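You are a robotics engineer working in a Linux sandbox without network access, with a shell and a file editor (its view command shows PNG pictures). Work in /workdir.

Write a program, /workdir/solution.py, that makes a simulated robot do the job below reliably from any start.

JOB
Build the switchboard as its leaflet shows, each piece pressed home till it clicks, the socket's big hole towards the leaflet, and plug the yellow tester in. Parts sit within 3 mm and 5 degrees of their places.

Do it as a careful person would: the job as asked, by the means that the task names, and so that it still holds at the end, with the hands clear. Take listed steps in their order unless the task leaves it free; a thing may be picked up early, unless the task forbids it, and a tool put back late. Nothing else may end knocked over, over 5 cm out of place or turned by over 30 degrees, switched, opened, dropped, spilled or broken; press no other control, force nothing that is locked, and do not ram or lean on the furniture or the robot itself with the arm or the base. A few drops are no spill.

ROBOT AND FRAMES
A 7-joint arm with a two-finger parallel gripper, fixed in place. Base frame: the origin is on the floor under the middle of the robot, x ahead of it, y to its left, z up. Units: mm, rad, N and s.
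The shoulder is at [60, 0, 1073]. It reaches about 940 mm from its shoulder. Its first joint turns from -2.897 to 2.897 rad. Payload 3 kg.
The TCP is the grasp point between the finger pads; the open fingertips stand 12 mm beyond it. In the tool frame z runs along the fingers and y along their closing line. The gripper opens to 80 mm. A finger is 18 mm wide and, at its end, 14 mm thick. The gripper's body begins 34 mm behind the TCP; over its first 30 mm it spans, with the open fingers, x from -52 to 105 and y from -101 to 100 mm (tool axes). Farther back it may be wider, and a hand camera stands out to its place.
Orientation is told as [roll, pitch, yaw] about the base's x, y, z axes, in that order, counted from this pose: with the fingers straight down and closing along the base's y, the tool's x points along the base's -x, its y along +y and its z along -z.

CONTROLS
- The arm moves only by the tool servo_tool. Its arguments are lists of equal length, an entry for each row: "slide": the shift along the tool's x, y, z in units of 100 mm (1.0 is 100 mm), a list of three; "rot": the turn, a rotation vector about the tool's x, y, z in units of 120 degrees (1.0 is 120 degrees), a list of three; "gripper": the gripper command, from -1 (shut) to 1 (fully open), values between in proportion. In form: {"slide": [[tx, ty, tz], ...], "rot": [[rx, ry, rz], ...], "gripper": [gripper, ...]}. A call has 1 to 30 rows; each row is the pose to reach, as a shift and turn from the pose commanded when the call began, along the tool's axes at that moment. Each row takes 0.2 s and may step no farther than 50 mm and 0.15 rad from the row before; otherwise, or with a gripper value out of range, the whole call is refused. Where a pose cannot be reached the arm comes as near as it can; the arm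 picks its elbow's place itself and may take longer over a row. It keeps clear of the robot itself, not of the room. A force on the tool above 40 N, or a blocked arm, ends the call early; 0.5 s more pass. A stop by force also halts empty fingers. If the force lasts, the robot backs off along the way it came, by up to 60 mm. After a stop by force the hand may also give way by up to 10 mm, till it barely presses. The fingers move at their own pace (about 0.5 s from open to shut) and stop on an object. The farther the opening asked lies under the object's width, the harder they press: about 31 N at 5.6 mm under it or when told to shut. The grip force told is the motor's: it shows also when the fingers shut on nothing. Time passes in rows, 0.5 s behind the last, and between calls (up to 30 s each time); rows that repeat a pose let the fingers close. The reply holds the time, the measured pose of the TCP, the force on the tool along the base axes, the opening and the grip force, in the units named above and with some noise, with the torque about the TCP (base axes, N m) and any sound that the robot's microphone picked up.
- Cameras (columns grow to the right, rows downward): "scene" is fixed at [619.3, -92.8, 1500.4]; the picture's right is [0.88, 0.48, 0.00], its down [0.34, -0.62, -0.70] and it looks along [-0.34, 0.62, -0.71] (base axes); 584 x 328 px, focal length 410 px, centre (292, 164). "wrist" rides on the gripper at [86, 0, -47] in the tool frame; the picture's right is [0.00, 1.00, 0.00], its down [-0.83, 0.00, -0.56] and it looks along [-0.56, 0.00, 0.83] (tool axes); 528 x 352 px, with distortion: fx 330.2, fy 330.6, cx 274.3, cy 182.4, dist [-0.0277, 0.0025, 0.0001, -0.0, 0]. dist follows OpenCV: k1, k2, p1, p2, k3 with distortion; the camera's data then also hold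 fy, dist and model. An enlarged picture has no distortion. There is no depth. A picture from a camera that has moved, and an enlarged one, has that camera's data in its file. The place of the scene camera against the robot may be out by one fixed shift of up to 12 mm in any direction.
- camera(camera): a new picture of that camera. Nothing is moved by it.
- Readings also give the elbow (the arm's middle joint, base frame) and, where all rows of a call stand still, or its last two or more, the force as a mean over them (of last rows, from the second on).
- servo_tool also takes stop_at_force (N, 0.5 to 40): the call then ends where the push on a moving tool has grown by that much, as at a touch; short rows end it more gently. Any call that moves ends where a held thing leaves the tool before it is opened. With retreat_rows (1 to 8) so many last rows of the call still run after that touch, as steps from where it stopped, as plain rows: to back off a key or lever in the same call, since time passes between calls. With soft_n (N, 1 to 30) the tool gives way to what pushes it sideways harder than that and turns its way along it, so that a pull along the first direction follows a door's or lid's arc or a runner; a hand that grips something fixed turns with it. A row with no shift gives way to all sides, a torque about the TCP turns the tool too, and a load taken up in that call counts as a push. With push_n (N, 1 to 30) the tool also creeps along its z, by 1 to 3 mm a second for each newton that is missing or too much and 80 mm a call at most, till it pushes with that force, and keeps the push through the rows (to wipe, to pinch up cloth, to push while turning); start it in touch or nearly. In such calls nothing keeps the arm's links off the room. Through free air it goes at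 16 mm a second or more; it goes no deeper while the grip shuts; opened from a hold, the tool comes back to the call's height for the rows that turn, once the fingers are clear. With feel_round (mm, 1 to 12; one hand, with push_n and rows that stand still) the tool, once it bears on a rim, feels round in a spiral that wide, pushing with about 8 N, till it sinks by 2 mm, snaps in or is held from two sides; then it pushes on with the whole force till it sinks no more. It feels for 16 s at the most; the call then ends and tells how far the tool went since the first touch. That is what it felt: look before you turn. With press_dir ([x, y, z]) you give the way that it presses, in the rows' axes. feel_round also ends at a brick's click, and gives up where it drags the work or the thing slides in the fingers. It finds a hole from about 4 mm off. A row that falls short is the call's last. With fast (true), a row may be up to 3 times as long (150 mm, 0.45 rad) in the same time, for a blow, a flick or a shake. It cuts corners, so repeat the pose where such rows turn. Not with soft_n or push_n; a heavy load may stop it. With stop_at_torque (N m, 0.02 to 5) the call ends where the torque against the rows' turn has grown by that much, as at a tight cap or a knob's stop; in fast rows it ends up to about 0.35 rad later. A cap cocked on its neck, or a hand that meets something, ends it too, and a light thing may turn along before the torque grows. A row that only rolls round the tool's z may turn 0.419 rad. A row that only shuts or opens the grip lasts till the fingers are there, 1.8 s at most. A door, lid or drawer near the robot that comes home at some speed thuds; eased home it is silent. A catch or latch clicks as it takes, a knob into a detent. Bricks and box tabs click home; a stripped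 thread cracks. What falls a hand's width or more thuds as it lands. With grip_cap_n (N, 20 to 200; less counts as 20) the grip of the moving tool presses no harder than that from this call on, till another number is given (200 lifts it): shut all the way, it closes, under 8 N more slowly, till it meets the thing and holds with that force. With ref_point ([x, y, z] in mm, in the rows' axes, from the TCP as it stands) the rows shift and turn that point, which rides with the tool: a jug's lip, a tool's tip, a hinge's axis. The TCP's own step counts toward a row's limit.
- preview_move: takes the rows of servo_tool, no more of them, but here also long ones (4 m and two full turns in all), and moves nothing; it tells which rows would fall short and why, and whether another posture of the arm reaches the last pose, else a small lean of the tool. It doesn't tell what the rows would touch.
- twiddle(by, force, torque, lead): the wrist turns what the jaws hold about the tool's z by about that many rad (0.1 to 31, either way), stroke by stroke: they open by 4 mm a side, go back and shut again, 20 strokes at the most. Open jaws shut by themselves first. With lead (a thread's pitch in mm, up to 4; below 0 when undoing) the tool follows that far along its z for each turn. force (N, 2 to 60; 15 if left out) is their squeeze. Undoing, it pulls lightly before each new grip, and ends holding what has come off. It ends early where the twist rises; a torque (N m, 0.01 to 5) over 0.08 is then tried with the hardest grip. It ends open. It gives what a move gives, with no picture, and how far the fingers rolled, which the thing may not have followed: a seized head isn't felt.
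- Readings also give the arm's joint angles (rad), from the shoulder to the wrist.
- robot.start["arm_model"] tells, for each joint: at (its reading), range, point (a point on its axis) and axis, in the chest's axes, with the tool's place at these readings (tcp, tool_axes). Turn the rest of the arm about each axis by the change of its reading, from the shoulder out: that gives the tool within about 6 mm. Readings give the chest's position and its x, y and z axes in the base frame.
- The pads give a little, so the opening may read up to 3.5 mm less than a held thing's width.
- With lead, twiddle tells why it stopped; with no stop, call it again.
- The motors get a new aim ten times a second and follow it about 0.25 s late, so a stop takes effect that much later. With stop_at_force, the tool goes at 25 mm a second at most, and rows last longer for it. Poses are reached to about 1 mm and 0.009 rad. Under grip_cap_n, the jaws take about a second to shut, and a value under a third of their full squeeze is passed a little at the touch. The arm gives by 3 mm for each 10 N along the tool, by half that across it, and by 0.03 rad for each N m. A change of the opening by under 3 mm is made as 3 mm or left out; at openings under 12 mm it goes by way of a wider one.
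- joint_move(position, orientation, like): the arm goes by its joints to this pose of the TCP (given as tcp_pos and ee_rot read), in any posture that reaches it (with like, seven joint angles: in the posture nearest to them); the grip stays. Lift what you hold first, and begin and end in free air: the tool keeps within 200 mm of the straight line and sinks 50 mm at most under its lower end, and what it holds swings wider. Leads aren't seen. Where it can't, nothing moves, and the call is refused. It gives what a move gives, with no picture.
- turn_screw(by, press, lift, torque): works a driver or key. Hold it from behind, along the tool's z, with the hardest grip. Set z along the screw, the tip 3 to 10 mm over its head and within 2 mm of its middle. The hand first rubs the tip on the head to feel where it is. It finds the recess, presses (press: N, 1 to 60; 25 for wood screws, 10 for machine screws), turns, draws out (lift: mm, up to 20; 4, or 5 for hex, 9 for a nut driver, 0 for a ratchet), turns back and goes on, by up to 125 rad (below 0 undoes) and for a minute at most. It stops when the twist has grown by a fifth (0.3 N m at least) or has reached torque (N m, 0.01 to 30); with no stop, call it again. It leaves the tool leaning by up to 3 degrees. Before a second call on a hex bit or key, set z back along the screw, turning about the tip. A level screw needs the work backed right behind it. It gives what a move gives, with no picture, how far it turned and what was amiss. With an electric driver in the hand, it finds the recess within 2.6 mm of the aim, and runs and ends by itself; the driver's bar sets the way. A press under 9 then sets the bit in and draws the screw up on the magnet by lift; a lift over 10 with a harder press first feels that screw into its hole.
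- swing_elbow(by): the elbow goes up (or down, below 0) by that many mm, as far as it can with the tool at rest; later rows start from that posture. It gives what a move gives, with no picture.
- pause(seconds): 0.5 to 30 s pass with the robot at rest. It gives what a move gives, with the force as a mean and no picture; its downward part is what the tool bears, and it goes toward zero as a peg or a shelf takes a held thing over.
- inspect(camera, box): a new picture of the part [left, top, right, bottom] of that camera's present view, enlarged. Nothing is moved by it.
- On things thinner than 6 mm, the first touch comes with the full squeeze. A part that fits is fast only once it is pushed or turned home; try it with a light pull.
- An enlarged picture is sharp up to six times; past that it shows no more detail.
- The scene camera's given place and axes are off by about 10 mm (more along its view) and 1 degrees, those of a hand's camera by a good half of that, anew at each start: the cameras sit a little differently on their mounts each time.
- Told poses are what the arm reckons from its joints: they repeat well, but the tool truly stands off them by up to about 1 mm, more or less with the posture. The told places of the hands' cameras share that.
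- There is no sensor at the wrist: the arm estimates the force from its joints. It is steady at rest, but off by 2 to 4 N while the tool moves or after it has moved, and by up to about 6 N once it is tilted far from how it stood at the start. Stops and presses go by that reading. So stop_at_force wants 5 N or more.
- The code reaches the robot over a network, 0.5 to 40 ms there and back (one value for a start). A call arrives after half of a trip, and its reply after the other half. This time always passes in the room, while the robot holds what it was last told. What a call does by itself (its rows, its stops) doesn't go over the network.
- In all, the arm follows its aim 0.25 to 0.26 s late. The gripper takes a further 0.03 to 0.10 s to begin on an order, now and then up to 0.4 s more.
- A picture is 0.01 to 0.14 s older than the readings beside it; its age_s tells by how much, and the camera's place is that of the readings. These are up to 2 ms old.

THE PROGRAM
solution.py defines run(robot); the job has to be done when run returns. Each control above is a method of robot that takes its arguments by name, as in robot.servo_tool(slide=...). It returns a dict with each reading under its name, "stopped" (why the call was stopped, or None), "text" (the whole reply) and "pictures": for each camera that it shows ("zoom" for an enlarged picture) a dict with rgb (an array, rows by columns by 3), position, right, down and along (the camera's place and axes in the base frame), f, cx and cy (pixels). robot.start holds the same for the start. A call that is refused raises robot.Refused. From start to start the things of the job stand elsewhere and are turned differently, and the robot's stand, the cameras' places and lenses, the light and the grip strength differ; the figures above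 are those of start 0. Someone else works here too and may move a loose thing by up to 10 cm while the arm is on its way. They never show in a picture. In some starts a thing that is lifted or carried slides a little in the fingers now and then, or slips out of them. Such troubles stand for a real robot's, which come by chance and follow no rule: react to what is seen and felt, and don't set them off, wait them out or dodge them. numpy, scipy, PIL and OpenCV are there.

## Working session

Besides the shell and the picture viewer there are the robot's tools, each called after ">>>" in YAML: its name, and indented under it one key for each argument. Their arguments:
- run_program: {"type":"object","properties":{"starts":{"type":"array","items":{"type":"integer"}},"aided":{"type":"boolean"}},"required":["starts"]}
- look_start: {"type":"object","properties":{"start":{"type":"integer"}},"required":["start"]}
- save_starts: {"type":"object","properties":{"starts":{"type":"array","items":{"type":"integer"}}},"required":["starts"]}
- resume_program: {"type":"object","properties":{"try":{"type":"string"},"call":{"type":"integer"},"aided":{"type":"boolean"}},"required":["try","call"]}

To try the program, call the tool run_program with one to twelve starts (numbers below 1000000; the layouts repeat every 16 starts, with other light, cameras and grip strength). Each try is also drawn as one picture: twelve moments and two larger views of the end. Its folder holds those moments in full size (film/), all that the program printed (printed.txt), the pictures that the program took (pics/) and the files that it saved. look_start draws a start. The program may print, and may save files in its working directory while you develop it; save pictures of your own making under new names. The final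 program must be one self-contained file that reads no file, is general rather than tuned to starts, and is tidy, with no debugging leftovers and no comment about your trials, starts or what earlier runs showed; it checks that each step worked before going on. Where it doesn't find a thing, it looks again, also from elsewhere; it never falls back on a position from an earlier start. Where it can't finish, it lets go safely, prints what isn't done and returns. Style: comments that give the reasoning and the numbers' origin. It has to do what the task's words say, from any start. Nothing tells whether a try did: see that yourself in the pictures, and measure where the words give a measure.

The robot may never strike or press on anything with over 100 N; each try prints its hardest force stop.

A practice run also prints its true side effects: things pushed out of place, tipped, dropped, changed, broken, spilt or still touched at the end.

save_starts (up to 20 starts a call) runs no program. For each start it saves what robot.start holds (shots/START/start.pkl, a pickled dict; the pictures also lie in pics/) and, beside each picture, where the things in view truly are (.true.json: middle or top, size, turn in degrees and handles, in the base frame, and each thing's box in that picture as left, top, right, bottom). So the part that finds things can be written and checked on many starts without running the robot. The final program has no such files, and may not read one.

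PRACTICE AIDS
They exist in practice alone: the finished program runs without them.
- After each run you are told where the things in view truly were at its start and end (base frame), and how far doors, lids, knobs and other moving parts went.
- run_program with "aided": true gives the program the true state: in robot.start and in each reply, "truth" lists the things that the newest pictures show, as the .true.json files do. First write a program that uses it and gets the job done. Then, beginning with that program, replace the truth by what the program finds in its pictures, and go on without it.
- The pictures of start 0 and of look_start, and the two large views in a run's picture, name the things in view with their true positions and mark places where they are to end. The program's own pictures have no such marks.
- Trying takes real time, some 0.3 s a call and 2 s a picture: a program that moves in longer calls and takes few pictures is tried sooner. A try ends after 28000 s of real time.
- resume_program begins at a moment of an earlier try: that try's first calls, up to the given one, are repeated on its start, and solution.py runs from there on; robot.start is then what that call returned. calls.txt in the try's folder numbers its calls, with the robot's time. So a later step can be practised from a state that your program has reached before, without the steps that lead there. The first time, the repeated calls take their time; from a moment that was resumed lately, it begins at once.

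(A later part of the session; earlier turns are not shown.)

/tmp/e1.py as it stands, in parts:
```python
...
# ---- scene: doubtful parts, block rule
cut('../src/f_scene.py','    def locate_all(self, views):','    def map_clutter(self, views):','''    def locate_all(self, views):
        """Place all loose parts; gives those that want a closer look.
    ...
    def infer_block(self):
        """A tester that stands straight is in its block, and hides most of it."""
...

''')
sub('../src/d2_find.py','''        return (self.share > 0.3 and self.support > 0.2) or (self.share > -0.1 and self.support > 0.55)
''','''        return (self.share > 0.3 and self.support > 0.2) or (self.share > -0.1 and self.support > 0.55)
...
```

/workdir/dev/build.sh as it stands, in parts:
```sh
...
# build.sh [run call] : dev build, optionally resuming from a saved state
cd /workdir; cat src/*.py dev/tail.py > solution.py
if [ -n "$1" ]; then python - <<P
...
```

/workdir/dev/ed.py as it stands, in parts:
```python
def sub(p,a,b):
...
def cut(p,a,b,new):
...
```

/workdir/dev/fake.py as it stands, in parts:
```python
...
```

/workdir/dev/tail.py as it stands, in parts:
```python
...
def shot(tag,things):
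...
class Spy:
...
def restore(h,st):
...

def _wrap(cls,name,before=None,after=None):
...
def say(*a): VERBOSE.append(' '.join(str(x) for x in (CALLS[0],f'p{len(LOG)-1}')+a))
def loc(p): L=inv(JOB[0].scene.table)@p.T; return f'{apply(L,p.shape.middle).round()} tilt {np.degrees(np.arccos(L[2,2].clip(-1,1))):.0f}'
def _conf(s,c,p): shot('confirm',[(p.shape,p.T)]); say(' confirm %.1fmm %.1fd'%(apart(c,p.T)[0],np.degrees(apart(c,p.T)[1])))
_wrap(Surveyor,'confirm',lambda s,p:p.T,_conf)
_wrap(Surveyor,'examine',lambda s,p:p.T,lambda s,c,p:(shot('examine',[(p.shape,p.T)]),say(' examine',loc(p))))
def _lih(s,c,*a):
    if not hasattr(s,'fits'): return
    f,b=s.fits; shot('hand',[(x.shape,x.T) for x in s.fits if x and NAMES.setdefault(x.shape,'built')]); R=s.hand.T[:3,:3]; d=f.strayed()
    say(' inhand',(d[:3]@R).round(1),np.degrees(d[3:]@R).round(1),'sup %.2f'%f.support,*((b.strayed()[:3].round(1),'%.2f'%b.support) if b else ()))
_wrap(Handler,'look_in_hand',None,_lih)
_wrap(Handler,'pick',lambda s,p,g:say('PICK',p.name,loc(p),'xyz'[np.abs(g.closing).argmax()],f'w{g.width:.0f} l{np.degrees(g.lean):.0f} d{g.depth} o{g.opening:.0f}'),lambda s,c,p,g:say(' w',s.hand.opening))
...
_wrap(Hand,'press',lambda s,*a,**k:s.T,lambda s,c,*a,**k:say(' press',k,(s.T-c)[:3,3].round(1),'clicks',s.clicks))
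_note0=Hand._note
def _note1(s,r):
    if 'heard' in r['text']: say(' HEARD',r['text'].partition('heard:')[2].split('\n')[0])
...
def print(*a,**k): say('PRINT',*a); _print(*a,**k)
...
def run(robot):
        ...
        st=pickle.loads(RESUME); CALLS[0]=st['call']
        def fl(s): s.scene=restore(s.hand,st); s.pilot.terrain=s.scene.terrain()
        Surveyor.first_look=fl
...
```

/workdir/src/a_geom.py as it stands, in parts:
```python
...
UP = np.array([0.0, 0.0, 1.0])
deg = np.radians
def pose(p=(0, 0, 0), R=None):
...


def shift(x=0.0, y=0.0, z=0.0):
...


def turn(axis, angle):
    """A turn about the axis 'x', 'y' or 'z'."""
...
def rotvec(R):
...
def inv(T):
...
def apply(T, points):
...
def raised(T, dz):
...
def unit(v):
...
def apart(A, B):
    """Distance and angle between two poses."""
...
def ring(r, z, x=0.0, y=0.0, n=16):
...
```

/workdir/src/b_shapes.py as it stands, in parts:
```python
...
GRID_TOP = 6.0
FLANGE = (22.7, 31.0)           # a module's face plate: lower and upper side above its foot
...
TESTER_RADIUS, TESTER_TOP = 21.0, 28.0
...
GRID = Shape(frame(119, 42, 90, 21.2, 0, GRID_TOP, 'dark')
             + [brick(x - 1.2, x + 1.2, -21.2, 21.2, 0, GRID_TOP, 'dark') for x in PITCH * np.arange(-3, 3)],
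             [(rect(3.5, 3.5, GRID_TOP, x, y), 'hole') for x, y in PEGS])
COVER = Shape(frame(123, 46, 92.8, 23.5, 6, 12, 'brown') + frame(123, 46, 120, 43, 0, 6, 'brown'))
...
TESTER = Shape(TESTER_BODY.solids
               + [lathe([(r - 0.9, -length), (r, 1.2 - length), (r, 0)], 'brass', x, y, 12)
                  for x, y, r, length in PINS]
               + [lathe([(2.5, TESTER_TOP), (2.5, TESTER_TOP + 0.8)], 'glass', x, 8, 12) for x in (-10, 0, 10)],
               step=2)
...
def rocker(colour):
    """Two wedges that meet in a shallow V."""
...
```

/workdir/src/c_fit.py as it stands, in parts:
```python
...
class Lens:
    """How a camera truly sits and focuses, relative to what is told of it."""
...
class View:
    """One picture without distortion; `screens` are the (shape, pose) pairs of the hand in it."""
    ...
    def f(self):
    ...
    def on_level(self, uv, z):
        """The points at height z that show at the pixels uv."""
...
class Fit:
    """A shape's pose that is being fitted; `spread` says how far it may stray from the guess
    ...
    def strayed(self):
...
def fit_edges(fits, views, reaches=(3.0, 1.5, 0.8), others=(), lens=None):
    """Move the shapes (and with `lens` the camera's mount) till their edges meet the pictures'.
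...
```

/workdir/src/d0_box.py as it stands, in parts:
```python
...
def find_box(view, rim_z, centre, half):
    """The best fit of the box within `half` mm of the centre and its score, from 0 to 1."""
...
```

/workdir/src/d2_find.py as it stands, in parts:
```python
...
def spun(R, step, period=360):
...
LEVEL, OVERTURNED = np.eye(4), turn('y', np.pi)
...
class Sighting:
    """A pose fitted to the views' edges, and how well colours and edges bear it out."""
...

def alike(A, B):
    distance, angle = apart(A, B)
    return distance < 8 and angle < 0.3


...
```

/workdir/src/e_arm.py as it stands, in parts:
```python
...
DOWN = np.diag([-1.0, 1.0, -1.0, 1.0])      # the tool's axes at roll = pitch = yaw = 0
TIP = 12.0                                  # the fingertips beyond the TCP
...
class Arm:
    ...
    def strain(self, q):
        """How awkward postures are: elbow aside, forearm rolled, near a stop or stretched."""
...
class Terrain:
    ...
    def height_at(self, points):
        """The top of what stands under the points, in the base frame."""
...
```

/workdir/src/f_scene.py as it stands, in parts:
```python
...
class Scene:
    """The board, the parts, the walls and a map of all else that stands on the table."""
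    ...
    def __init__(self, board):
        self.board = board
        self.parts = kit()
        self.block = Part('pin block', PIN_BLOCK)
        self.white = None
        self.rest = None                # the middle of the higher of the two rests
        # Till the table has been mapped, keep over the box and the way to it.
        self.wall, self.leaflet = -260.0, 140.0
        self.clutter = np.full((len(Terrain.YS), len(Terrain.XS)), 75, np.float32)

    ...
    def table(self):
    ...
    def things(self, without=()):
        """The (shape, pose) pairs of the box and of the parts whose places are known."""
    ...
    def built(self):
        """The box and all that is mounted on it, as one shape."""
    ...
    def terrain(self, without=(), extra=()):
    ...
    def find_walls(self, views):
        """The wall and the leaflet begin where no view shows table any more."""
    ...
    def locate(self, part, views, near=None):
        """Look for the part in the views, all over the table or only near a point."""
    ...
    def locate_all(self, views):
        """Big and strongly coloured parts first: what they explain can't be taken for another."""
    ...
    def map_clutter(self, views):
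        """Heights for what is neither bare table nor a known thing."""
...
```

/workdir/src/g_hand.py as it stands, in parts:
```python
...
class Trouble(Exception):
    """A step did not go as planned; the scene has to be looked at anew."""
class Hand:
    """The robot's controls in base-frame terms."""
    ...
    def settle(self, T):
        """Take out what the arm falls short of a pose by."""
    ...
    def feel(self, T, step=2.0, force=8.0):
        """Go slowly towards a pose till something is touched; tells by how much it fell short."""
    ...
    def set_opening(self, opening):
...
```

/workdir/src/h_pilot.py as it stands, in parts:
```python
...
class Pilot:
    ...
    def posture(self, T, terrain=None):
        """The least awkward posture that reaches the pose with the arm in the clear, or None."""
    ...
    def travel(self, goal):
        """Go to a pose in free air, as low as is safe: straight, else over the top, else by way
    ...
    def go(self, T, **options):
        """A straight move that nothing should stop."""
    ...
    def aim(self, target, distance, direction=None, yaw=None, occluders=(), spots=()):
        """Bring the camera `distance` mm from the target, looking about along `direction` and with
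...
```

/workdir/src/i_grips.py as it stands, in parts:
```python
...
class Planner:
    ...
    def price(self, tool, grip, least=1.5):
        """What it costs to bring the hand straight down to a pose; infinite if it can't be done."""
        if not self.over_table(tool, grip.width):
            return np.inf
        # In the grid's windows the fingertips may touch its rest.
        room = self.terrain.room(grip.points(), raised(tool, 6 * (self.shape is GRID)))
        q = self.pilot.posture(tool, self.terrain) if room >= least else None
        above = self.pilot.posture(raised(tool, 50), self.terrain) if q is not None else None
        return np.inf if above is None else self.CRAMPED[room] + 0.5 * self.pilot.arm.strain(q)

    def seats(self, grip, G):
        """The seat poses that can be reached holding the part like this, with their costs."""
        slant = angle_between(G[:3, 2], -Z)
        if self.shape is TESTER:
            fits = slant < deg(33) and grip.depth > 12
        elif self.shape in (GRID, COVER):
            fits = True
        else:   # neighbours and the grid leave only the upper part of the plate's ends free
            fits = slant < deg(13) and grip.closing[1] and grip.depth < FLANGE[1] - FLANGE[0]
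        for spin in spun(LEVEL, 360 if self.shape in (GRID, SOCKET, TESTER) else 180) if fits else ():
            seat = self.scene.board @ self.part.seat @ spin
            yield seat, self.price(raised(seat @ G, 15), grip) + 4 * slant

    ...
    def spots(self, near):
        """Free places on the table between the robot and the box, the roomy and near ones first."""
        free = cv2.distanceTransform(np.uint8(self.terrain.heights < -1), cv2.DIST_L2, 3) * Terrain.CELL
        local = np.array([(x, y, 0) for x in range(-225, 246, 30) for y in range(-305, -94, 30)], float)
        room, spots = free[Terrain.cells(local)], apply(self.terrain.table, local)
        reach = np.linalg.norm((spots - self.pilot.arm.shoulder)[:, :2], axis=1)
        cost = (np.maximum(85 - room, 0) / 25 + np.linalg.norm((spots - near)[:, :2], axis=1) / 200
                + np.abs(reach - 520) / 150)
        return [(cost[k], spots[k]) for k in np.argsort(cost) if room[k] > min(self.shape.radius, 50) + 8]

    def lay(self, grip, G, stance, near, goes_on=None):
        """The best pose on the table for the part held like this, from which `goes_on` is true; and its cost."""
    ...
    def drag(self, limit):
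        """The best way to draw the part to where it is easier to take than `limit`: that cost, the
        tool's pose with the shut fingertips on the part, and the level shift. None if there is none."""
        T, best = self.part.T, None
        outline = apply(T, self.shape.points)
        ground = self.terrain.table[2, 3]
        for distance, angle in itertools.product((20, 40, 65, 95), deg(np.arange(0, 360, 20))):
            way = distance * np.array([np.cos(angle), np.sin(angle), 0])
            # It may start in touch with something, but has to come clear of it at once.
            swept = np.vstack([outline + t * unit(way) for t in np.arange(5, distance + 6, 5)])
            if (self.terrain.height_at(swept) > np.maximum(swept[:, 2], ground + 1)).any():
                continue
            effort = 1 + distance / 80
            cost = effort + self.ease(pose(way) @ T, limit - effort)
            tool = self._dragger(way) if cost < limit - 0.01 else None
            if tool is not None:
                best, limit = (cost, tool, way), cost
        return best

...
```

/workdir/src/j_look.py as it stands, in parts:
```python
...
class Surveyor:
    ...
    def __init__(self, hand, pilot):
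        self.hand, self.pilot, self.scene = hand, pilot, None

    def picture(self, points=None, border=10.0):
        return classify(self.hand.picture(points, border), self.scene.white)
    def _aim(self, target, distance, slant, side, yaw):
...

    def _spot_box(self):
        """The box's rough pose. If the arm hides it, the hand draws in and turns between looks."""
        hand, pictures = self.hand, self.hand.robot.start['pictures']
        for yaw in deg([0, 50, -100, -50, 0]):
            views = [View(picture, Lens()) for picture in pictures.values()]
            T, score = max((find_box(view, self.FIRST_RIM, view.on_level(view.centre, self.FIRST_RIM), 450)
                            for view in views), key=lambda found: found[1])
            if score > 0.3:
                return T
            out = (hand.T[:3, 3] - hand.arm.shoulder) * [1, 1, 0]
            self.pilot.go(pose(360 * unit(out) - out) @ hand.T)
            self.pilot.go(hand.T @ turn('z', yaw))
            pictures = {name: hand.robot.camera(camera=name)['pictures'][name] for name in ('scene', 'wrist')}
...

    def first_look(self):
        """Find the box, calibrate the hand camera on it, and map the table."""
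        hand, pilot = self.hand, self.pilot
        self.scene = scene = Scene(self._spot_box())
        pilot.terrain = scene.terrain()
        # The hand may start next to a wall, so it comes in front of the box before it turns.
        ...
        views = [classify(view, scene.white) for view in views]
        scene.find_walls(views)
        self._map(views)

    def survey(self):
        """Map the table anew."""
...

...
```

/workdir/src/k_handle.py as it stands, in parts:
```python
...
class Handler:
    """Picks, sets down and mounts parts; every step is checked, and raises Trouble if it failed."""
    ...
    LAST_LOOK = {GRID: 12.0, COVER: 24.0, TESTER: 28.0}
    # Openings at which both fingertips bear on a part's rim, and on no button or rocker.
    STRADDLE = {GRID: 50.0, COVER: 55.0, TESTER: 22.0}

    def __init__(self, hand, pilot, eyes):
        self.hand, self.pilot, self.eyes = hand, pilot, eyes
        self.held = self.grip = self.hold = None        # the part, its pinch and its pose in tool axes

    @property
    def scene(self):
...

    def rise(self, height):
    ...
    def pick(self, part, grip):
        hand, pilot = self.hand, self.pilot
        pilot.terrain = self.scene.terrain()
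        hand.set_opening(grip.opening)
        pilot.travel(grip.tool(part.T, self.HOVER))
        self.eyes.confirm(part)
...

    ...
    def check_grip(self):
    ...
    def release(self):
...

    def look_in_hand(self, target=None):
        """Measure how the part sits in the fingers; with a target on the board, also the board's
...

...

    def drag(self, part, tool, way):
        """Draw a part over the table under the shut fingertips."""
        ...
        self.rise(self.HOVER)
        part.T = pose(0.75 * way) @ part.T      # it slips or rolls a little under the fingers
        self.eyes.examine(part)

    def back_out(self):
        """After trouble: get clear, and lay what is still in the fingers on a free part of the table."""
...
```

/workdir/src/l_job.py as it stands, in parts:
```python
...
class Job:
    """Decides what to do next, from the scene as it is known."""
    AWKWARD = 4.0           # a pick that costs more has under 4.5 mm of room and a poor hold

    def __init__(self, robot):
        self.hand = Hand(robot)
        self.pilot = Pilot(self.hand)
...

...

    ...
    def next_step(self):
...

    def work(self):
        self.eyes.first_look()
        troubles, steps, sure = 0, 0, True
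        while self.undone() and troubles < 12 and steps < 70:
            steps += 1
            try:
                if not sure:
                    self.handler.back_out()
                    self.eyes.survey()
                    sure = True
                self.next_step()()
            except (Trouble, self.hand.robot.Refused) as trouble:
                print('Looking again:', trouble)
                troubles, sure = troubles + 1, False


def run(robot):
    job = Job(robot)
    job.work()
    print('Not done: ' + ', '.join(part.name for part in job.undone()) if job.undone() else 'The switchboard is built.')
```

```bash
cd /workdir; export PYTHONPATH=/workdir/dev; sed -i 's#\.\./src/#src/#g' /tmp/e1.py; python /tmp/e1.py; cat > /tmp/e2.py <<'E'
from ed import *
# ---- looking
cut('src/j_look.py','    def survey(self):',None,'''    def survey(self, attempt=0):
        """Map the table anew; each further attempt looks from other sides."""
        self.pilot.terrain = self.scene.terrain()
        views = []
        for target, distance, slant, side, yaw in self.BOX_VIEWS[1:2] + self.TABLE_VIEWS:
            self._aim(target, distance, slant + 12 * (attempt > 0), side + 130 * attempt, yaw)
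            views.append(self.picture())
        self._map(views)

    def _map(self, views):
        scene = self.scene
        doubtful = scene.locate_all(views)
        scene.map_clutter(views)
        for part in doubtful:
            self.examine(part, views)
        scene.infer_block()
        scene.map_clutter(views)
        self.pilot.terrain = scene.terrain()

    def examine(self, part, earlier=()):
        """Find the part again close up, from three sides; its pose is None if it isn't there."""
        scene, views, middle = self.scene, list(earlier), part.middle
        self.pilot.terrain = scene.terrain()
        around = middle + part.shape.radius * np.vstack([ring(0.8, 0, n=12), ring(0.5, -0.5, n=12)])
        around[:, 2] = np.maximum(around[:, 2], scene.table[2, 3] + 2)
        for side in ((-0.7, 0.1), (0.7, 0.1), (0, 0.3 if apply(inv(scene.board), middle)[1] < 0 else -0.3)):
            direction = unit(scene.board[:3, :2] @ side - UP)
            self.pilot.aim(middle, 150 + part.shape.radius, direction, None, scene.things([part]), around)
            views.append(self.picture(around, 30))
        sighting = scene.locate(part, views, middle)
        part.T = sighting and sighting.T

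    def confirm(self, part):
        """Refine the part's pose from where the hand is."""
        view = self.picture(apply(part.T, part.shape.corners), 15)
        evidence = self.scene.evidence([view], [part])
        sighting = max((Sighting(part.shape, pose(offset) @ part.T, evidence, (4, 4, 1, 0.04, 0.04, 0.15))
                        for offset in [(0, 0, 0)] + ring(5, 0, n=6)), key=lambda s: s.support)
        if not sighting.sound or sighting.support < 0.35:
            raise Trouble(f'the {part.name} is not where it was')
        part.T = sighting.T
''')
# ---- planner: setbacks, tester slant
sub('src/f_scene.py','''        self.rest = None                # the middle of the higher of the two rests
''','''        self.rest = None                # the middle of the higher of the two rests
        self.setbacks = []              # tool poses at which a step failed
''')
sub('src/i_grips.py','''        return np.inf if above is None else self.CRAMPED[room] + 0.5 * self.pilot.arm.strain(q)
''','''        if above is None:
            return np.inf
        failures = sum(alike(tool, setback, 20) for setback in self.scene.setbacks)
        return self.CRAMPED[room] + 0.5 * self.pilot.arm.strain(q) + 1.5 * failures
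''')
sub('src/d2_find.py','''def alike(A, B):
    distance, angle = apart(A, B)
    return distance < 8 and angle < 0.3
''','''def alike(A, B, within=8.0):
    distance, angle = apart(A, B)
    return distance < within and angle < 0.3
''')
sub('src/i_grips.py','''                + np.abs(reach - 520) / 150)
''','''                + np.abs(reach - 520) / 150)
        for setback in self.scene.setbacks:
            cost += 3 * (np.linalg.norm(spots - setback[:3, 3], axis=1) < 70)
''')
sub('src/i_grips.py','fits = slant < deg(33) and grip.depth > 12','fits = slant < deg(45) and grip.depth > 12')
sub('src/i_grips.py','''            if (self.terrain.height_at(swept) > np.maximum(swept[:, 2], ground + 1)).any():
                continue
            effort = 1 + distance / 80
''','''            if (self.terrain.height_at(swept) > np.maximum(swept[:, 2], ground)).any():
                continue
            effort = 1 + distance / 80 + 6 * topples
''')
sub('src/i_grips.py','''        ground = self.terrain.table[2, 3]
''','''        ground = max(self.terrain.table[2, 3], outline[:, 2].min()) + 2
        topples = self.shape is TESTER and T[2, 2] > 0.5
''')
# ---- handling
cut('src/k_handle.py','    def look_in_hand(self, target=None):','    def drag(self, part, tool, way):','''    def _fit_held(self, view):
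        """Between flat pads a part can only slide, and turn about the closing line; a round one also rolls."""
        tool, shape, fits = self.hand.T, self.held.shape, []
        rolls, play = ((0, -0.2, 0.2), 0.1) if shape is TESTER else ((0,), 0.03)
        for slide, twist in ((4, 0.15), (10, 0.45)):
            slides = (0, -slide, slide)
            for x, z, angle, roll in itertools.product(slides, slides, (0, -twist, twist), rolls):
                guess = tool @ shift(x, 0, z) @ turn('y', angle) @ self.hold @ turn('z', roll)
                fits.append(Fit(shape, guess, (5, 0.15, 5, play, 0.15, play), tool[:3, :3]))
                fit_edges(fits[-1:], [view], (3, 1.5, 1))
            best = max(fits, key=lambda fit: fit.support)
            if best.support > 0.55:
                break
        return best

    def look_in_hand(self, target=None):
        """Measure how the part sits in the fingers; with a target on the board, also the board's
        pose in the same picture, so that the camera's errors cancel. Gives the board's pose."""
        hand, scene, part = self.hand, self.scene, self.held
        self.check_grip()
        poses = [hand.T @ self.hold] + ([] if target is None else [target])
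        view = self.eyes.picture(np.vstack([apply(T, part.shape.corners) for T in poses]), 15)
        fits = [self._fit_held(view)]
        if target is not None:
            fits.append(Fit(scene.built(), scene.board, (1, 1, 0.7, 0.003, 0.003, 0.005)))
        fit_edges(fits, [view], (2, 1.2, 0.8, 0.6), lens=hand.lens)
        hand.lens.error = hand.lens.expected.copy()
        self.fits = fits
        if fits[0].support < 0.3:
            raise Trouble(f'the {part.name} has shifted in the fingers')
        self.hold = inv(hand.T) @ fits[0].T
        self.pilot.load = apply(self.hold, part.shape.points)
        return fits[-1].T

    def set_down(self, goal):
        hand = self.hand
        self.aim = goal @ inv(self.hold)
        self.pilot.travel(raised(self.aim, 30))
        self.look_in_hand()
        hand.settle(raised(goal, 12) @ inv(self.hold))
        if hand.feel(raised(goal, -2) @ inv(self.hold), 1, 5) > 8:
            raise Trouble(f'the {self.held.name} met something on its way to the table')
        self.release()

    def mount(self, seat):
        """Bring the held part into its seat and press it home."""
        hand, part = self.hand, self.held
        on_board, clicks = inv(self.scene.board) @ seat, hand.clicks
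        lift = self.LAST_LOOK.get(part.shape, 36.0)
        self.aim = seat @ inv(self.hold)
        self.pilot.travel(raised(self.aim, lift))
        for _ in range(3):
            hand.settle(raised(seat, lift) @ inv(self.hold))
            seat = self.look_in_hand(seat) @ on_board
            hand.settle(raised(seat, lift - 4) @ inv(self.hold))
            tool = seat @ inv(self.hold)
            hand.feel(raised(tool, -1), 1.5)
            self.check_grip()
            if part.shape is COVER:     # the inner finger stops on the modules; it drops the rest of the way
                break
            on_rim = hand.T[2, 3] - tool[2, 3] > 3.5
            deepest = hand.press(self.PUSH, **({'feel_round': 3} if on_rim else {'soft_n': 3}))
            if hand.clicks > clicks or deepest[2, 3] - tool[2, 3] < 3.5:
                break
            self.rise(tool[2, 3] + lift - hand.T[2, 3])
        else:
            raise Trouble(f'the {part.name} does not go in')
        self.release()
        if hand.clicks == clicks or part.shape is TESTER:
            proud = self.press(part, seat)
            if proud > (self.HOME if hand.clicks == clicks else 3 * self.HOME):
                raise Trouble(f'the {part.name} does not go home')
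        part.T, part.mounted = self.scene.board @ on_board, True

    def press(self, part, seat):
        """Press a part that lies in its seat with the fingertips; tells how far it still stands proud."""
        hand, pilot = self.hand, self.pilot
        straddle, height = self.PRESS_ON.get(part.shape, (37.0, FLANGE[1]))
        tools = [seat @ shift(z=height + TIP) @ spin @ DOWN for spin in spun(LEVEL, 180)]
        tool = min(tools, key=lambda T: (pilot.posture(T) is None, apart(T, hand.T)[1]))
        pilot.terrain = self.scene.terrain()
        hand.set_opening(straddle)
        pilot.travel(raised(tool, 30))
        hand.settle(raised(tool, 18))
        hand.feel(raised(tool, -1), 1.5)
        deepest = hand.press(self.PUSH)
        self.rise(self.HOVER)
        return deepest[2, 3] - tool[2, 3]

''')
sub('src/k_handle.py','''    # Openings at which both fingertips bear on a part's rim, and on no button or rocker.
    STRADDLE = {GRID: 50.0, COVER: 55.0, TESTER: 22.0}
''','''    # Openings at which both fingertips bear on a part's rim and on no button or lamp, and that rim's height.
    PRESS_ON = {GRID: (50.0, GRID_TOP), COVER: (55.0, COVER.high[2]), TESTER: (22.0, TESTER_TOP)}
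    HOME = 1.0              # what the arm can be off by; a part that stands no higher is home
''')
sub('src/k_handle.py','''# the part, its pinch and its pose in tool axes
''','''# the part, its pinch and its pose in tool axes
        self.aim = None                                 # the tool pose that the present step works at
''')
sub('src/k_handle.py','''        pilot.terrain = self.scene.terrain()
        hand.set_opening(grip.opening)
''','''        pilot.terrain, self.aim = self.scene.terrain(), grip.tool(part.T)
        hand.set_opening(grip.opening)
''')
sub('src/k_handle.py','''        pilot.terrain = self.scene.terrain()
        hand.set_opening(0)
''','''        pilot.terrain, self.aim = self.scene.terrain(), tool
        hand.set_opening(0)
''')
sub('src/k_handle.py','''        part.T = pose(0.75 * way) @ part.T      # it slips or rolls a little under the fingers
        self.eyes.examine(part)
''','''        part.T = pose(0.6 * way) @ part.T       # it slips or rolls under the fingers
        self.eyes.examine(part)
        if part.T is None:
            raise Trouble(f'the {part.name} did not go where it was drawn')
''')
cut('src/l_job.py','    def work(self):',None,'''    def work(self):
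        """Step by step; after any trouble the hand gets clear and the table is looked at anew."""
        troubles = 0            # since the last step that went well
        for _ in range(self.MOST_STEPS):
            if not self.undone() or troubles > self.MOST_TROUBLES:
                return
            try:
                if not self.eyes.ready:
                    self.eyes.first_look(troubles)
                elif troubles:
                    self.handler.back_out()
                    self.eyes.survey(troubles - 1)
                self.handler.aim = None
                self.next_step()()
                troubles = 0
            except (Trouble, self.hand.robot.Refused) as trouble:
                print('Looking again:', trouble)
                troubles += 1
                if self.handler.aim is not None:
                    self.scene.setbacks.append(self.handler.aim)

    def withdraw(self):
        """Put down what is still held, and lift the hand clear."""
        try:
            self.handler.back_out()
        except (Trouble, self.hand.robot.Refused):
            self.handler.let_go()


def run(robot):
    job = Job(robot)
    try:
        job.work()
    finally:
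        job.withdraw()
        undone = ', '.join(part.name for part in job.undone())
        print('Not done: ' + undone if undone else 'The switchboard is built.')
''')
sub('src/l_job.py','''    AWKWARD = 4.0           # a pick that costs more has under 4.5 mm of room and a poor hold
''','''    AWKWARD = 4.0           # a pick that costs more has under 4.5 mm of room and a poor hold
    MOST_STEPS = 70         # ten parts, at the worst drawn out, turned twice and mounted, and as many mishaps
    MOST_TROUBLES = 5       # in a row
''')
open('/workdir/src/k_handle.py','a').write('''
    def let_go(self):
        """The last resort: lower what is held till it touches, and leave it there."""
        hand = self.hand
        if self.held is not None:
            hand.feel(raised(hand.T, self.scene.table[2, 3] + TIP - hand.T[2, 3]), 5)
            hand.set_opening(self.grip.opening)
        hand.feel(raised(hand.T, self.HOVER), 5, 20)
''')
sub('src/j_look.py','''        self.hand, self.pilot, self.scene = hand, pilot, None
''','''        self.hand, self.pilot, self.scene = hand, pilot, None
        self.ready = False      # whether the camera is calibrated and the walls are known
''')
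sub('src/j_look.py','''        scene.find_walls(views)
''','''        scene.find_walls(views)
        self.ready = True
''')
sub('src/j_look.py','''    def first_look(self):
        """Find the box, calibrate the hand camera on it, and map the table."""
        hand, pilot = self.hand, self.pilot
        self.scene = scene = Scene(self._spot_box())
''','''    def first_look(self, attempt=0):
        """Find the box, calibrate the hand camera on it, and map the table."""
        hand, pilot = self.hand, self.pilot
        hand.lens = Lens()
        self.scene = scene = Scene(self._spot_box(attempt))
''')
cut('src/j_look.py','    def _spot_box(self):','    def first_look','''    def _spot_box(self, attempt):
        """The box's rough pose. If the arm hides it, the hand draws in and turns between looks."""
        hand = self.hand
        for yaw in deg([0, 50, -100, -50, 100]):
            pictures = hand.robot.start['pictures'].values()
            if yaw or attempt:
                out = (hand.T[:3, 3] - hand.arm.shoulder) * [1, 1, 0]
                self.pilot.go(pose(360 * unit(out) - out) @ hand.T @ turn('z', yaw))
                pictures = [hand.robot.camera(camera=name)['pictures'][name] for name in ('scene', 'wrist')]
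            views = [View(picture, Lens()) for picture in pictures]
            T, score = max((find_box(view, self.FIRST_RIM, view.on_level(view.centre, self.FIRST_RIM), 450)
                            for view in views), key=lambda found: found[1])
            if score > 0.3:
                return T
        raise Trouble('the box is not to be seen')

''')
# dev tail
sub('dev/tail.py',"f,b=s.fits; shot","f,b=(s.fits+[None])[:2]; shot")
sub('dev/tail.py',"d=f.strayed()\n","d=np.r_[apply(f.T,f.shape.middle)-apply(s.hand.T@c,f.shape.middle),rotvec(f.T[:3,:3]@(s.hand.T@c)[:3,:3].T)]\n")
sub('dev/tail.py',"_wrap(Handler,'look_in_hand',None,_lih)","_wrap(Handler,'look_in_hand',lambda s,*a:s.hold,_lih)")
sub('dev/tail.py',"lambda s,p:p.T,lambda s,c,p:(shot('examine',[(p.shape,p.T)]),say(' examine',loc(p))))","lambda s,p,*a:p.T,lambda s,c,p,*a:(shot('examine',[(p.shape,p.T)]),say(' examine',p.name,loc(p),'%.1fmm %.1fd'%(apart(c,p.T)[0],np.degrees(apart(c,p.T)[1])))) if p.T is not None else say(' examine LOST',p.name))")
sub('dev/tail.py',"def fl(s): s.scene=restore(s.hand,st);","def fl(s,*a): s.ready=True; s.scene=restore(s.hand,st);")
sub('dev/tail.py',"_note0=Hand._note\n","""_hp=Hand.press
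def _hp1(s,*a,**k):
    c=s.T; d=_hp(s,*a,**k); say('  deepest %.1f'%(d-c)[2,3]); return d
Hand.press=_hp1
_pp=Handler.press
def _pp1(s,*a):
    d=_pp(s,*a); say('  proud %.1f'%d); return d
Handler.press=_pp1
_si=Sighting.__init__
LAST=[]
def _si1(s,*a,**k): _si(s,*a,**k); LAST.append(s); del LAST[:-7]
Sighting.__init__=_si1
_note0=Hand._note
""")
sub('dev/tail.py',"say(' confirm %.1fmm %.1fd'%(apart(c,p.T)[0],np.degrees(apart(c,p.T)[1])))","b=max(LAST,key=lambda x:x.support); say(' confirm %.1fmm %.1fd sup %.2f share %.2f'%(apart(c,p.T)[0],np.degrees(apart(c,p.T)[1]),b.support,b.share))")
E
python /tmp/e2.py && dev/build.sh && cd dev && export OMP_NUM_THREADS=1 OPENBLAS_NUM_THREADS=1 && (python t_plan.py 1 2 7 > /tmp/a.txt 2>&1 & python t_plan.py 24 25 30 31 > /tmp/b.txt 2>&1; wait; cat /tmp/a.txt /tmp/b.txt)
```

```text
Traceback (most recent call last):
  File "/workdir/dev/t_plan.py", line 1, in <module>
    from fake import *
  File "/workdir/dev/fake.py", line 2, in <module>
    from lib import *
  File "/workdir/dev/lib.py", line 3, in <module>
    for f in sorted(glob.glob('/workdir/src/*.py')): exec(compile(open(f).read(),f,'exec'))
                                                     ~~~~^^^^^^^^^^^^^^^^^^^^^^^^^^^^^^^^^^
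  File "/workdir/src/a_geom.py", line 2, in <module>
    import cv2
ModuleNotFoundError: No module named 'cv2'
Traceback (most recent call last):
  File "/workdir/dev/t_plan.py", line 1, in <module>
    from fake import *
  File "/workdir/dev/fake.py", line 2, in <module>
    from lib import *
  File "/workdir/dev/lib.py", line 3, in <module>
    for f in sorted(glob.glob('/workdir/src/*.py')): exec(compile(open(f).read(),f,'exec'))
                                                     ~~~~^^^^^^^^^^^^^^^^^^^^^^^^^^^^^^^^^^
  File "/workdir/src/a_geom.py", line 2, in <module>
    import cv2
ModuleNotFoundError: No module named 'cv2'
```

```bash
cd /workdir/dev; echo $PYTHONPATH; cat > e <<'E'
#!/bin/bash
# run python from stdin with dev/ on the path
export OMP_NUM_THREADS=1 OPENBLAS_NUM_THREADS=1 PYTHONPATH=$PYTHONPATH:/workdir/dev
cd /workdir; python - "$@"
E
chmod +x e; export OMP_NUM_THREADS=1 OPENBLAS_NUM_THREADS=1 && (python t_plan.py 1 2 7 > /tmp/a.txt 2>&1 & python t_plan.py 24 25 30 31 > /tmp/b.txt 2>&1; wait; cat /tmp/a.txt /tmp/b.txt)
```

```text
1: tes:DRAG[ -0. -40.] fir:U-26/5 sec:L0/1 sec:U-14/2 bel:L14/5 bel:U-14/3 cir:U-14/4 pil:DRAG[ -0. -95.] pil:U-14/4 pow:U-14/3 tes:U-26/5  13
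2: bel:L7/7 soc:U-14/6 tes:DRAG[-94.  17.] tes:DRAG[ 0. 20.] fir:L14/4 fir:U-20/4 sec:U-14/4 bel:U-14/5 cir:U-14/3 pil:U-14/2 pow:U-20/3 **there is no way to take the tester 36
7: fir:L14/7 soc:DRAG[-17. -10.] fir:U-14/2 sec:L7/4 sec:U-14/2 bel:U-14/5 cir:L0/5 cir:U-14/2 pil:U-14/3 pow:U-14/2 tes:U-20/5  13
24: bel:U-26/5 pow:DRAG[ 42. -50.] fir:U-20/5 sec:U-30/5 cir:U-7/5 soc:U0/3 pil:U-14/2 pow:U-14/8 tes:U-20/5  20
25: fir:L0/6 fir:U-14/3 bel:L7/6 bel:U-20/2 cir:U-20/3 pil:L0/5 pil:U-14/2 pow:U-14/2 tes:U-14/4  8
30: fir:DRAG[-61. -73.] bel:DRAG[-17.  10.] fir:U-14/3 bel:L7/6 bel:U-14/2 cir:U-14/2 pil:U-20/2 pow:DRAG[-20.  -3.] pow:L14/3 pow:U-14/2 soc:M7/5  16
31: fir:DRAG[ 23. -33.] fir:L14/8 pil:DRAG[ 63. -17.] fir:U-14/2 sec:U40/4 bel:U-30/3 cir:U-7/4 pil:DRAG[ -6. -65.] pil:U-14/2 pow:U-14/6 soc:U14/5 tes:U-20/2  30
```

>>> run_program:
  starts: [4,14,15]
  aided: true

```text
start 4: the program ran to its end; ended at 1115 s after 799 calls; force stops 0; side effects: none; picture: runs/015_start4/film.png
truly, at the start (base frame, mm): module grid middle [689.0, 400.0, 737.0], turned -1.0 degrees; light switch middle [573.0, 247.0, 731.0], turned -162.0 degrees; light switch middle [787.0, 285.0, 731.0], turned -137.0 degrees; bell button middle [590.0, 95.0, 731.0], turned 111.0 degrees; circuit breaker middle [489.0, 330.0, 731.0], turned 48.0 degrees; pilot lamp module middle [477.0, 192.0, 731.0], turned 57.0 degrees; power switch middle [458.0, 71.0, 731.0], turned -165.0 degrees; three-pin module middle [760.0, 193.0, 735.0], turned -127.0 degrees; cover plate middle [701.0, -55.0, 732.0], turned 18.0 degrees; socket tester middle [765.0, 112.0, 747.0], turned -117.0 degrees; valve body middle [611.0, -220.0, 740.0], turned -90.0 degrees;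 plunger middle [555.0, -340.0, 739.0], turned -90.0 degrees; plunger middle [555.0, -380.0, 739.0], turned -90.0 degrees; diaphragm middle [715.0, -185.0, 728.0], turned -90.0 degrees; plate rest middle [701.0, -55.0, 723.0], turned -72.0 degrees; diaphragm middle [715.0, -245.0, 728.0], turned -90.0 degrees
truly, at the end (base frame, mm): module grid middle [670.0, 195.0, 773.0], turned -90.0 degrees; light switch middle [670.0, 275.0, 772.0], turned -90.0 degrees; light switch middle [670.0, 252.0, 772.0], turned -90.0 degrees; bell button middle [670.0, 229.0, 771.0], turned 90.0 degrees; circuit breaker middle [670.0, 206.0, 771.0], turned 90.0 degrees; pilot lamp module middle [670.0, 184.0, 771.0], turned 90.0 degrees; power switch middle [670.0, 161.0, 772.0], turned -90.0 degrees; three-pin module middle [670.0, 127.0, 770.0], turned -90.0 degrees; cover plate middle [670.0, 201.0, 782.0], turned 90.0 degrees; socket tester middle [429.0, 344.0, 742.0], turned -122.0 degrees; pin block middle [765.0, 112.0, 731.0], turned -117.0 degrees; switchboard leaflet middle [934.0, 257.0, 853.0], turned -91.0 degrees; plate rest middle [701.0, -55.0, 723.0], turned -72.0 degrees; plate rest middle [689.0, 400.0, 727.0], turned -91.0 degrees; plunger guide middle [785.0, -185.0, 746.0], turned -90.0 degrees
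Looking again: no free way for the arm
Looking again: the cover does not go home
Looking again: the tester is not where it was
Looking again: there is no way to take the cover
Looking again: there is no way to take the cover
Looking again: there is no way to take the cover
Looking again: there is no way to take the cover
Looking again: there is no way to take the cover
Looking again: there is no way to take the cover
Not done: cover, tester

start 14: the program ran to its end; ended at 465 s after 325 calls; force stops 0; side effects: none; picture: runs/015_start14/film.png
truly, at the start (base frame, mm): module grid middle [593.0, 419.0, 737.0], turned 4.0 degrees; light switch middle [587.0, 129.0, 731.0], turned 116.0 degrees; light switch middle [759.0, 379.0, 737.0], turned -90.0 degrees; bell button middle [752.0, 241.0, 731.0], turned -67.0 degrees; circuit breaker middle [443.0, 175.0, 731.0], turned 161.0 degrees; pilot lamp module middle [567.0, 241.0, 731.0], turned 31.0 degrees; power switch middle [816.0, 240.0, 731.0], turned -7.0 degrees; three-pin module middle [781.0, 172.0, 735.0], turned 176.0 degrees; cover plate middle [662.0, -56.0, 729.0], turned 2.0 degrees; socket tester middle [503.0, 92.0, 741.0], turned -19.0 degrees; valve body middle [611.0, -220.0, 740.0], turned -90.0 degrees; plunger middle [555.0, -340.0, 739.0], turned -90.0 degrees; plate rest middle [670.0, -25.0, 723.0], turned -90.0 degrees; plunger middle [555.0, -380.0, 739.0], turned -90.0 degrees
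truly, at the end (base frame, mm): module grid middle [670.0, 195.0, 773.0], turned -90.0 degrees; light switch middle [325.0, 382.0, 737.0], turned -23.0 degrees; light switch middle [759.0, 379.0, 737.0], turned -90.0 degrees; bell button middle [423.0, 298.0, 731.0], turned -60.0 degrees; circuit breaker middle [443.0, 175.0, 731.0], turned 161.0 degrees; pilot lamp module middle [567.0, 241.0, 731.0], turned 31.0 degrees; power switch middle [816.0, 240.0, 731.0], turned -7.0 degrees; three-pin module middle [781.0, 172.0, 735.0], turned 176.0 degrees; cover plate middle [662.0, -56.0, 729.0], turned 2.0 degrees; socket tester middle [503.0, 92.0, 741.0], turned -19.0 degrees; switchboard leaflet middle [941.0, 190.0, 853.0], turned -90.0 degrees; pin block middle [785.0, 105.0, 731.0], turned -90.0 degrees; plate rest middle [670.0, -25.0, 723.0], turned -90.0 degrees; plunger guide middle [785.0, -185.0, 746.0], turned -90.0 degrees; diaphragm middle [715.0, -185.0, 728.0], turned -90.0 degrees; plate rest middle [593.0, 419.0, 727.0], turned -86.0 degrees
Looking again: no free way for the arm
Looking again: the first light switch is not where it was
Looking again: no free way for the arm
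Looking again: no free way for the arm
Looking again: no free way for the arm
Looking again: no free way for the arm
Not done: first light switch, second light switch, bell button, circuit breaker, pilot lamp, power switch, socket, cover, tester

start 15: the program ran to its end; ended at 1318 s after 914 calls; force stops 1, the hardest at 40 N; side effects: none; picture: runs/015_start15/film.png
truly, at the start (base frame, mm): module grid middle [237.0, 722.0, 737.0], turned 54.0 degrees; light switch middle [291.0, 509.0, 731.0], turned -140.0 degrees; light switch middle [424.0, 764.0, 731.0], turned 114.0 degrees; bell button middle [243.0, 576.0, 731.0], turned 122.0 degrees; pilot lamp module middle [328.0, 574.0, 731.0], turned -29.0 degrees; power switch middle [398.0, 471.0, 731.0], turned -39.0 degrees; three-pin module middle [499.0, 674.0, 735.0], turned -28.0 degrees; cover plate middle [587.0, 425.0, 729.0], turned -137.0 degrees; socket tester middle [366.0, 375.0, 741.0], turned 11.0 degrees; valve body middle [658.0, 277.0, 740.0], turned -45.0 degrees; plunger middle [704.0, 152.0, 739.0], turned -45.0 degrees; plate rest middle [562.0, 456.0, 723.0], turned -45.0 degrees
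truly, at the end (base frame, mm): module grid middle [406.0, 612.0, 773.0], turned -45.0 degrees; light switch middle [366.0, 652.0, 772.0], turned 135.0 degrees; light switch middle [350.0, 668.0, 772.0], turned 135.0 degrees; bell button middle [383.0, 636.0, 771.0], turned 135.0 degrees; circuit breaker middle [399.0, 620.0, 771.0], turned 135.0 degrees; pilot lamp module middle [415.0, 604.0, 771.0], turned -45.0 degrees; power switch middle [431.0, 588.0, 772.0], turned -45.0 degrees; three-pin module middle [278.0, 392.0, 735.0], turned -17.0 degrees; cover plate middle [587.0, 425.0, 729.0], turned -137.0 degrees; socket tester middle [366.0, 375.0, 741.0], turned 11.0 degrees; switchboard leaflet middle [601.0, 800.0, 853.0], turned -45.0 degrees; pin block middle [551.0, 629.0, 731.0], turned -45.0 degrees; plate rest middle [562.0, 456.0, 723.0], turned -45.0 degrees; plate rest middle [237.0, 722.0, 727.0], turned -36.0 degrees; plunger guide middle [757.0, 424.0, 746.0], turned -45.0 degrees
Looking again: it found no way there; nothing moved
Looking again: a move was stopped: the held thing left the tool; the commanded pose is now the measured one
Looking again: the second light switch is not to be seen
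Looking again: the fingers missed the second light switch
Looking again: a move was stopped: stopped in row 4: the held thing left the tool; the commanded pose is now the measured one
Looking again: the socket is not to be seen
Looking again: the socket is not to be seen
Looking again: the socket is not to be seen
Looking again: the socket is not to be seen
Looking again: the socket is not to be seen
Not done: socket, cover, tester
```

```bash
ls /workdir/runs | tail -4
```

```text
014_start3
015_start14
015_start15
015_start4
```

```bash
cd /workdir/runs; grep -v -e '--- state' -e ' w 4' -e 'STOPPED stopped in row 8: it sank' 015_start4/verbose.txt | cut -c1-150
```

```text
42 p11  examine tester [83. 95. 26.] tilt 1 0.7mm 2.2d
57 p14  examine circuit breaker [-136. -181.    9.] tilt 87 2.4mm 8.4d
57 p14 MAP missing []
57 p14 DRAG bell button [100. -81.  10.] tilt 85 [ 61. -73.   0.]
63 p15  confirm 1.2mm 0.5d sup 0.76 share 0.71
65 p15  feel short [ 0.1 -0.4  2.2] STOP
79 p18  examine bell button [ 141. -145.    9.] tilt 86 21.1mm 2.6d
79 p18 PICK grid [-205.   19.   16.] tilt 0 x w48 l0 d5 o52
84 p19  confirm 1.0mm 0.1d sup 0.84 share 0.75
91 p19 MOUNT
99 p20  inhand [-0.6  0.  -0.9] [-0.1 -0.5  0.1] sup 0.76 [ 0.4 -0.2 -0.5] 0.58
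103 p20  feel short [0.3 0.1 5. ] STOP
104 p20  HEARD  snap
105 p20  press {'feel_round': 3} [-0.8  0.9 -4.3] clicks 1
105 p20   deepest -4.3
107 p20 PICK first light switch [-53. -97.   9.] tilt 83 y w45 l-7 d6.5 o59
115 p21  confirm 0.8mm 2.7d sup 0.80 share 0.13
122 p21 LAY [-191. -274.    2.]
130 p22  inhand [-0.8  0.  -0.5] [-0.1 -0.9  0.3] sup 0.70
136 p22 PICK first light switch [-192. -274.   16.] tilt 0 y w45 l0 d6.5 o59
142 p23  confirm 1.2mm 1.2d sup 0.67 share 0.80
149 p23 MOUNT
155 p24  inhand [ 1.   0.  -0.9] [ 0.5 -0.2  0.3] sup 0.71 [-0.1  0.2 -0.3] 0.77
159 p24  feel short [ 0.2 -0.1 15.5] STOP
160 p24  HEARD  snap
161 p24  press {'feel_round': 3} [ -0.1  -0.1 -14.6] clicks 2
161 p24   deepest -14.6
163 p24 PICK second light switch [-89. 117.  11.] tilt 82 y w45 l14 d6.5 o59
170 p25  confirm 1.4mm 1.2d sup 0.68 share 0.37
177 p25 LAY [-212. -278.   10.]
177 p25 PRINT Looking again: no free way for the arm
177 p25 BACKOUT
183 p25  feel short [-0.1  0.   0.9] STOP
220 p34  examine pilot lamp [   3. -193.    9.] tilt 85 2.1mm 1.7d
220 p34 MAP missing []
220 p34 PICK second light switch [ -44. -125.   10.] tilt 85 y w45 l0 d19 o59
224 p35  confirm 2.0mm 0.9d sup 0.65 share 0.82
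231 p35 LAY [ -69. -291.   10.]
233 p36  inhand [-1.1 -0.   1.1] [-0.2  2.1 -0.3] sup 0.53
239 p36 PICK second light switch [ -75. -275.    9.] tilt 86 y w45 l-14 d16 o59
246 p37  confirm 3.2mm 0.7d sup 0.79 share 0.03
253 p37 LAY [-103. -302.    2.]
261 p38  inhand [ 0.6 -0.  -1. ] [-0.1 -0.3  0. ] sup 0.77
267 p38 PICK second light switch [-103. -302.   15.] tilt 0 y w45 l0 d6.5 o59
272 p39  confirm 1.9mm 1.0d sup 0.68 share 0.61
279 p39 MOUNT
287 p40  inhand [ 2.5 -0.  -2.9] [ 0.2 -1.  -0.1] sup 0.68 [-0.6  0.1 -0.3] 0.78
291 p40  feel short [ 0.2 -0.3 24.9] STOP
292 p40  HEARD  snap
293 p40  press {'feel_round': 3} [  0.5  -1.7 -22. ] clicks 3
293 p40   deepest -22.0
295 p40 PICK bell button [ 141. -144.   11.] tilt 85 y w45 l-20 d16 o59
300 p41  confirm 2.5mm 1.0d sup 0.71 share 0.78
307 p41 LAY [ 223. -182.    2.]
312 p42  inhand [-0.7  0.   0.9] [-0.2 -1.9 -0.1] sup 0.74
318 p42 PICK bell button [ 222. -182.   15.] tilt 0 y w45 l0 d6.5 o59
322 p43  confirm 1.3mm 0.6d sup 0.76 share 0.85
329 p43 MOUNT
337 p44  inhand [ 0.4  0.  -1.3] [-0.2 -0.7 -0. ] sup 0.71 [-0.1  0.3 -0.3] 0.74
341 p44  feel short [ 0.5  0.4 15.1] STOP
342 p44  HEARD  snap
343 p44  press {'feel_round': 3} [ -0.3  -0.4 -14.2] clicks 4
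343 p44   deepest -14.2
345 p44 PICK circuit breaker [-136. -181.   10.] tilt 87 y w45 l-14 d16 o59
349 p45  confirm 1.9mm 2.7d sup 0.79 share 0.31
356 p45 LAY [-136. -212.    2.]
360 p46  inhand [-0.6 -0.   1.1] [ 0.6 -0.  -0. ] sup 0.77
366 p46 PICK circuit breaker [-136. -212.   15.] tilt 0 y w45 l0 d6.5 o59
371 p47  confirm 1.7mm 1.2d sup 0.74 share 0.66
378 p47 MOUNT
387 p48  inhand [-0.1  0.  -0.8] [0.1 2.4 0.2] sup 0.73 [ 0.1  0.2 -0.3] 0.73
391 p48  feel short [ 0.1  0.1 13.7] STOP
392 p48  HEARD  snap
393 p48  press {'feel_round': 3} [ -0.2   0.9 -13.5] clicks 5
393 p48   deepest -13.5
395 p48 PICK pilot lamp [   3. -193.    9.] tilt 85 y w45 l-14 d19 o59
399 p49  confirm 1.1mm 0.7d sup 0.80 share 0.92
406 p49 LAY [ -19. -156.    2.]
410 p50  inhand [0.7 0.  1.2] [ 0.1  8.  -0. ] sup 0.79
416 p50 PICK pilot lamp [ -18. -155.   15.] tilt 0 y w45 l0 d6.5 o59
420 p51  confirm 1.9mm 2.2d sup 0.78 share 0.85
427 p51 MOUNT
434 p52  inhand [-0.5  0.  -0.3] [ 0.2 -1.5  0.3] sup 0.69 [-0.2  0.2 -0.2] 0.71
438 p52  feel short [ 0.3 -0.3 13.2] STOP
439 p52  HEARD  snap
440 p52  press {'feel_round': 3} [ -0.5   0.5 -12.4] clicks 6
440 p52   deepest -12.4
442 p52 PICK power switch [ 124. -212.   10.] tilt 84 y w45 l-14 d19 o59
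447 p53  confirm 0.3mm 1.9d sup 0.77 share 0.79
454 p53 LAY [ 109. -156.    2.]
463 p54  inhand [-4.   0.   4.1] [0.  5.9 0.1] sup 0.69
469 p54 PICK power switch [ 109. -156.   15.] tilt 0 y w45 l0 d6.5 o59
474 p55  confirm 2.1mm 0.5d sup 0.80 share 0.88
481 p55 MOUNT
488 p56  inhand [ 0.7  0.  -1.1] [0.2 0.4 0.3] sup 0.73 [-0.2  0.2 -0.2] 0.75
492 p56  feel short [0.4 0.3 8.1] STOP
493 p56  HEARD  snap
494 p56  press {'feel_round': 3} [-0.6  0.1 -7. ] clicks 7
494 p56   deepest -7.0
496 p56 PICK socket [ 2. 91. 15.] tilt 6 x w45 l0 d13 o59
502 p57  confirm 1.9mm 4.3d sup 0.79 share 0.44
509 p57 LAY [ -45. -155.    0.]
514 p58  inhand [ 0.5 -0.   0.6] [1.1 0.6 0.2] sup 0.83
520 p58 PICK socket [ -45. -155.   14.] tilt 0 y w45 l0 d6.5 o59
525 p59  confirm 0.5mm 0.5d sup 0.87 share 0.87
532 p59 MOUNT
540 p60  inhand [ 0.1  0.  -0. ] [0.1 0.3 0. ] sup 0.79 [ 0.1  0.3 -0.3] 0.83
544 p60  feel short [-0.3  0.1  2.9] STOP
545 p60  HEARD  snap
546 p60  press {'soft_n': 3} [-0.3 -0.3 -1.8] clicks 8
546 p60   deepest -1.8
548 p60 PICK cover [250.  31.  12.] tilt 1 y w22 l0 d5.5 o36
552 p61  confirm 4.1mm 1.7d sup 0.77 share 0.86
559 p61  w 21.6
559 p61 MOUNT
567 p62  inhand [ 4.1 -0.   1.8] [ 2.7  0.2 -0.1] sup 0.82 [-0.4  0.3 -0.3] 0.62
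570 p62  feel short [ 0.6 -0.   6.7] STOP
572 p62 PRESS
578 p62  feel short [ 0.5 -0.1  6.6] STOP
580 p62  press {} [ 0.5  0.1 -0.2] clicks 8
580 p62   deepest -0.3
581 p62   proud 5.3
581 p62 PRINT Looking again: the cover does not go home
581 p62 BACKOUT
599 p68 MAP missing []
599 p68 PICK tester [82. 95. 26.] tilt 2 x w42 l0 d16 o56
603 p69  confirm 2.7mm 2.0d sup 0.76 share 0.83
610 p69 LAY [ -45. -154.   18.]
615 p70  inhand [-0.6 -0.   0.6] [ 0.2 -0.1  0.7] sup 0.74
619 p70  feel short [ 0.5 -0.6  1.1] STOP
621 p70 PICK tester [ -44. -154.   21.] tilt 12 x w42 l0 d19 o56
624 p71  confirm 0.0mm 0.0d sup 0.06 share -0.47
624 p71  w 55.7
624 p71 PRINT Looking again: the tester is not where it was
624 p71 BACKOUT
657 p80  examine tester [ -57. -179.   21.] tilt 90 3.5mm 10.5d
657 p80 MAP missing []
657 p80 PICK tester [ -57. -179.   21.] tilt 90 x w42 l-14 d14 o56
662 p81  confirm 2.5mm 0.8d sup 0.78 share 0.86
669 p81 LAY [-135. -214.   18.]
675 p82  inhand [ 0.8 -0.   0.7] [-1.3 -1.2 -0.1] sup 0.73
679 p82  feel short [-0.  -0.   2.4] STOP
681 p82 PRINT Looking again: there is no way to take the cover
681 p82 BACKOUT
713 p91  examine tester [-151. -241.   20.] tilt 89 42.7mm 135.9d
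713 p91 MAP missing []
713 p91 PRINT Looking again: there is no way to take the cover
713 p91 BACKOUT
734 p97 MAP missing []
734 p97 PRINT Looking again: there is no way to take the cover
734 p97 BACKOUT
757 p103 MAP missing []
757 p103 PRINT Looking again: there is no way to take the cover
757 p103 BACKOUT
779 p109 MAP missing []
779 p109 PRINT Looking again: there is no way to take the cover
779 p109 BACKOUT
798 p115 MAP missing []
798 p115 PRINT Looking again: there is no way to take the cover
798 p115 BACKOUT
799 p115 PRINT Not done: cover, tester
```

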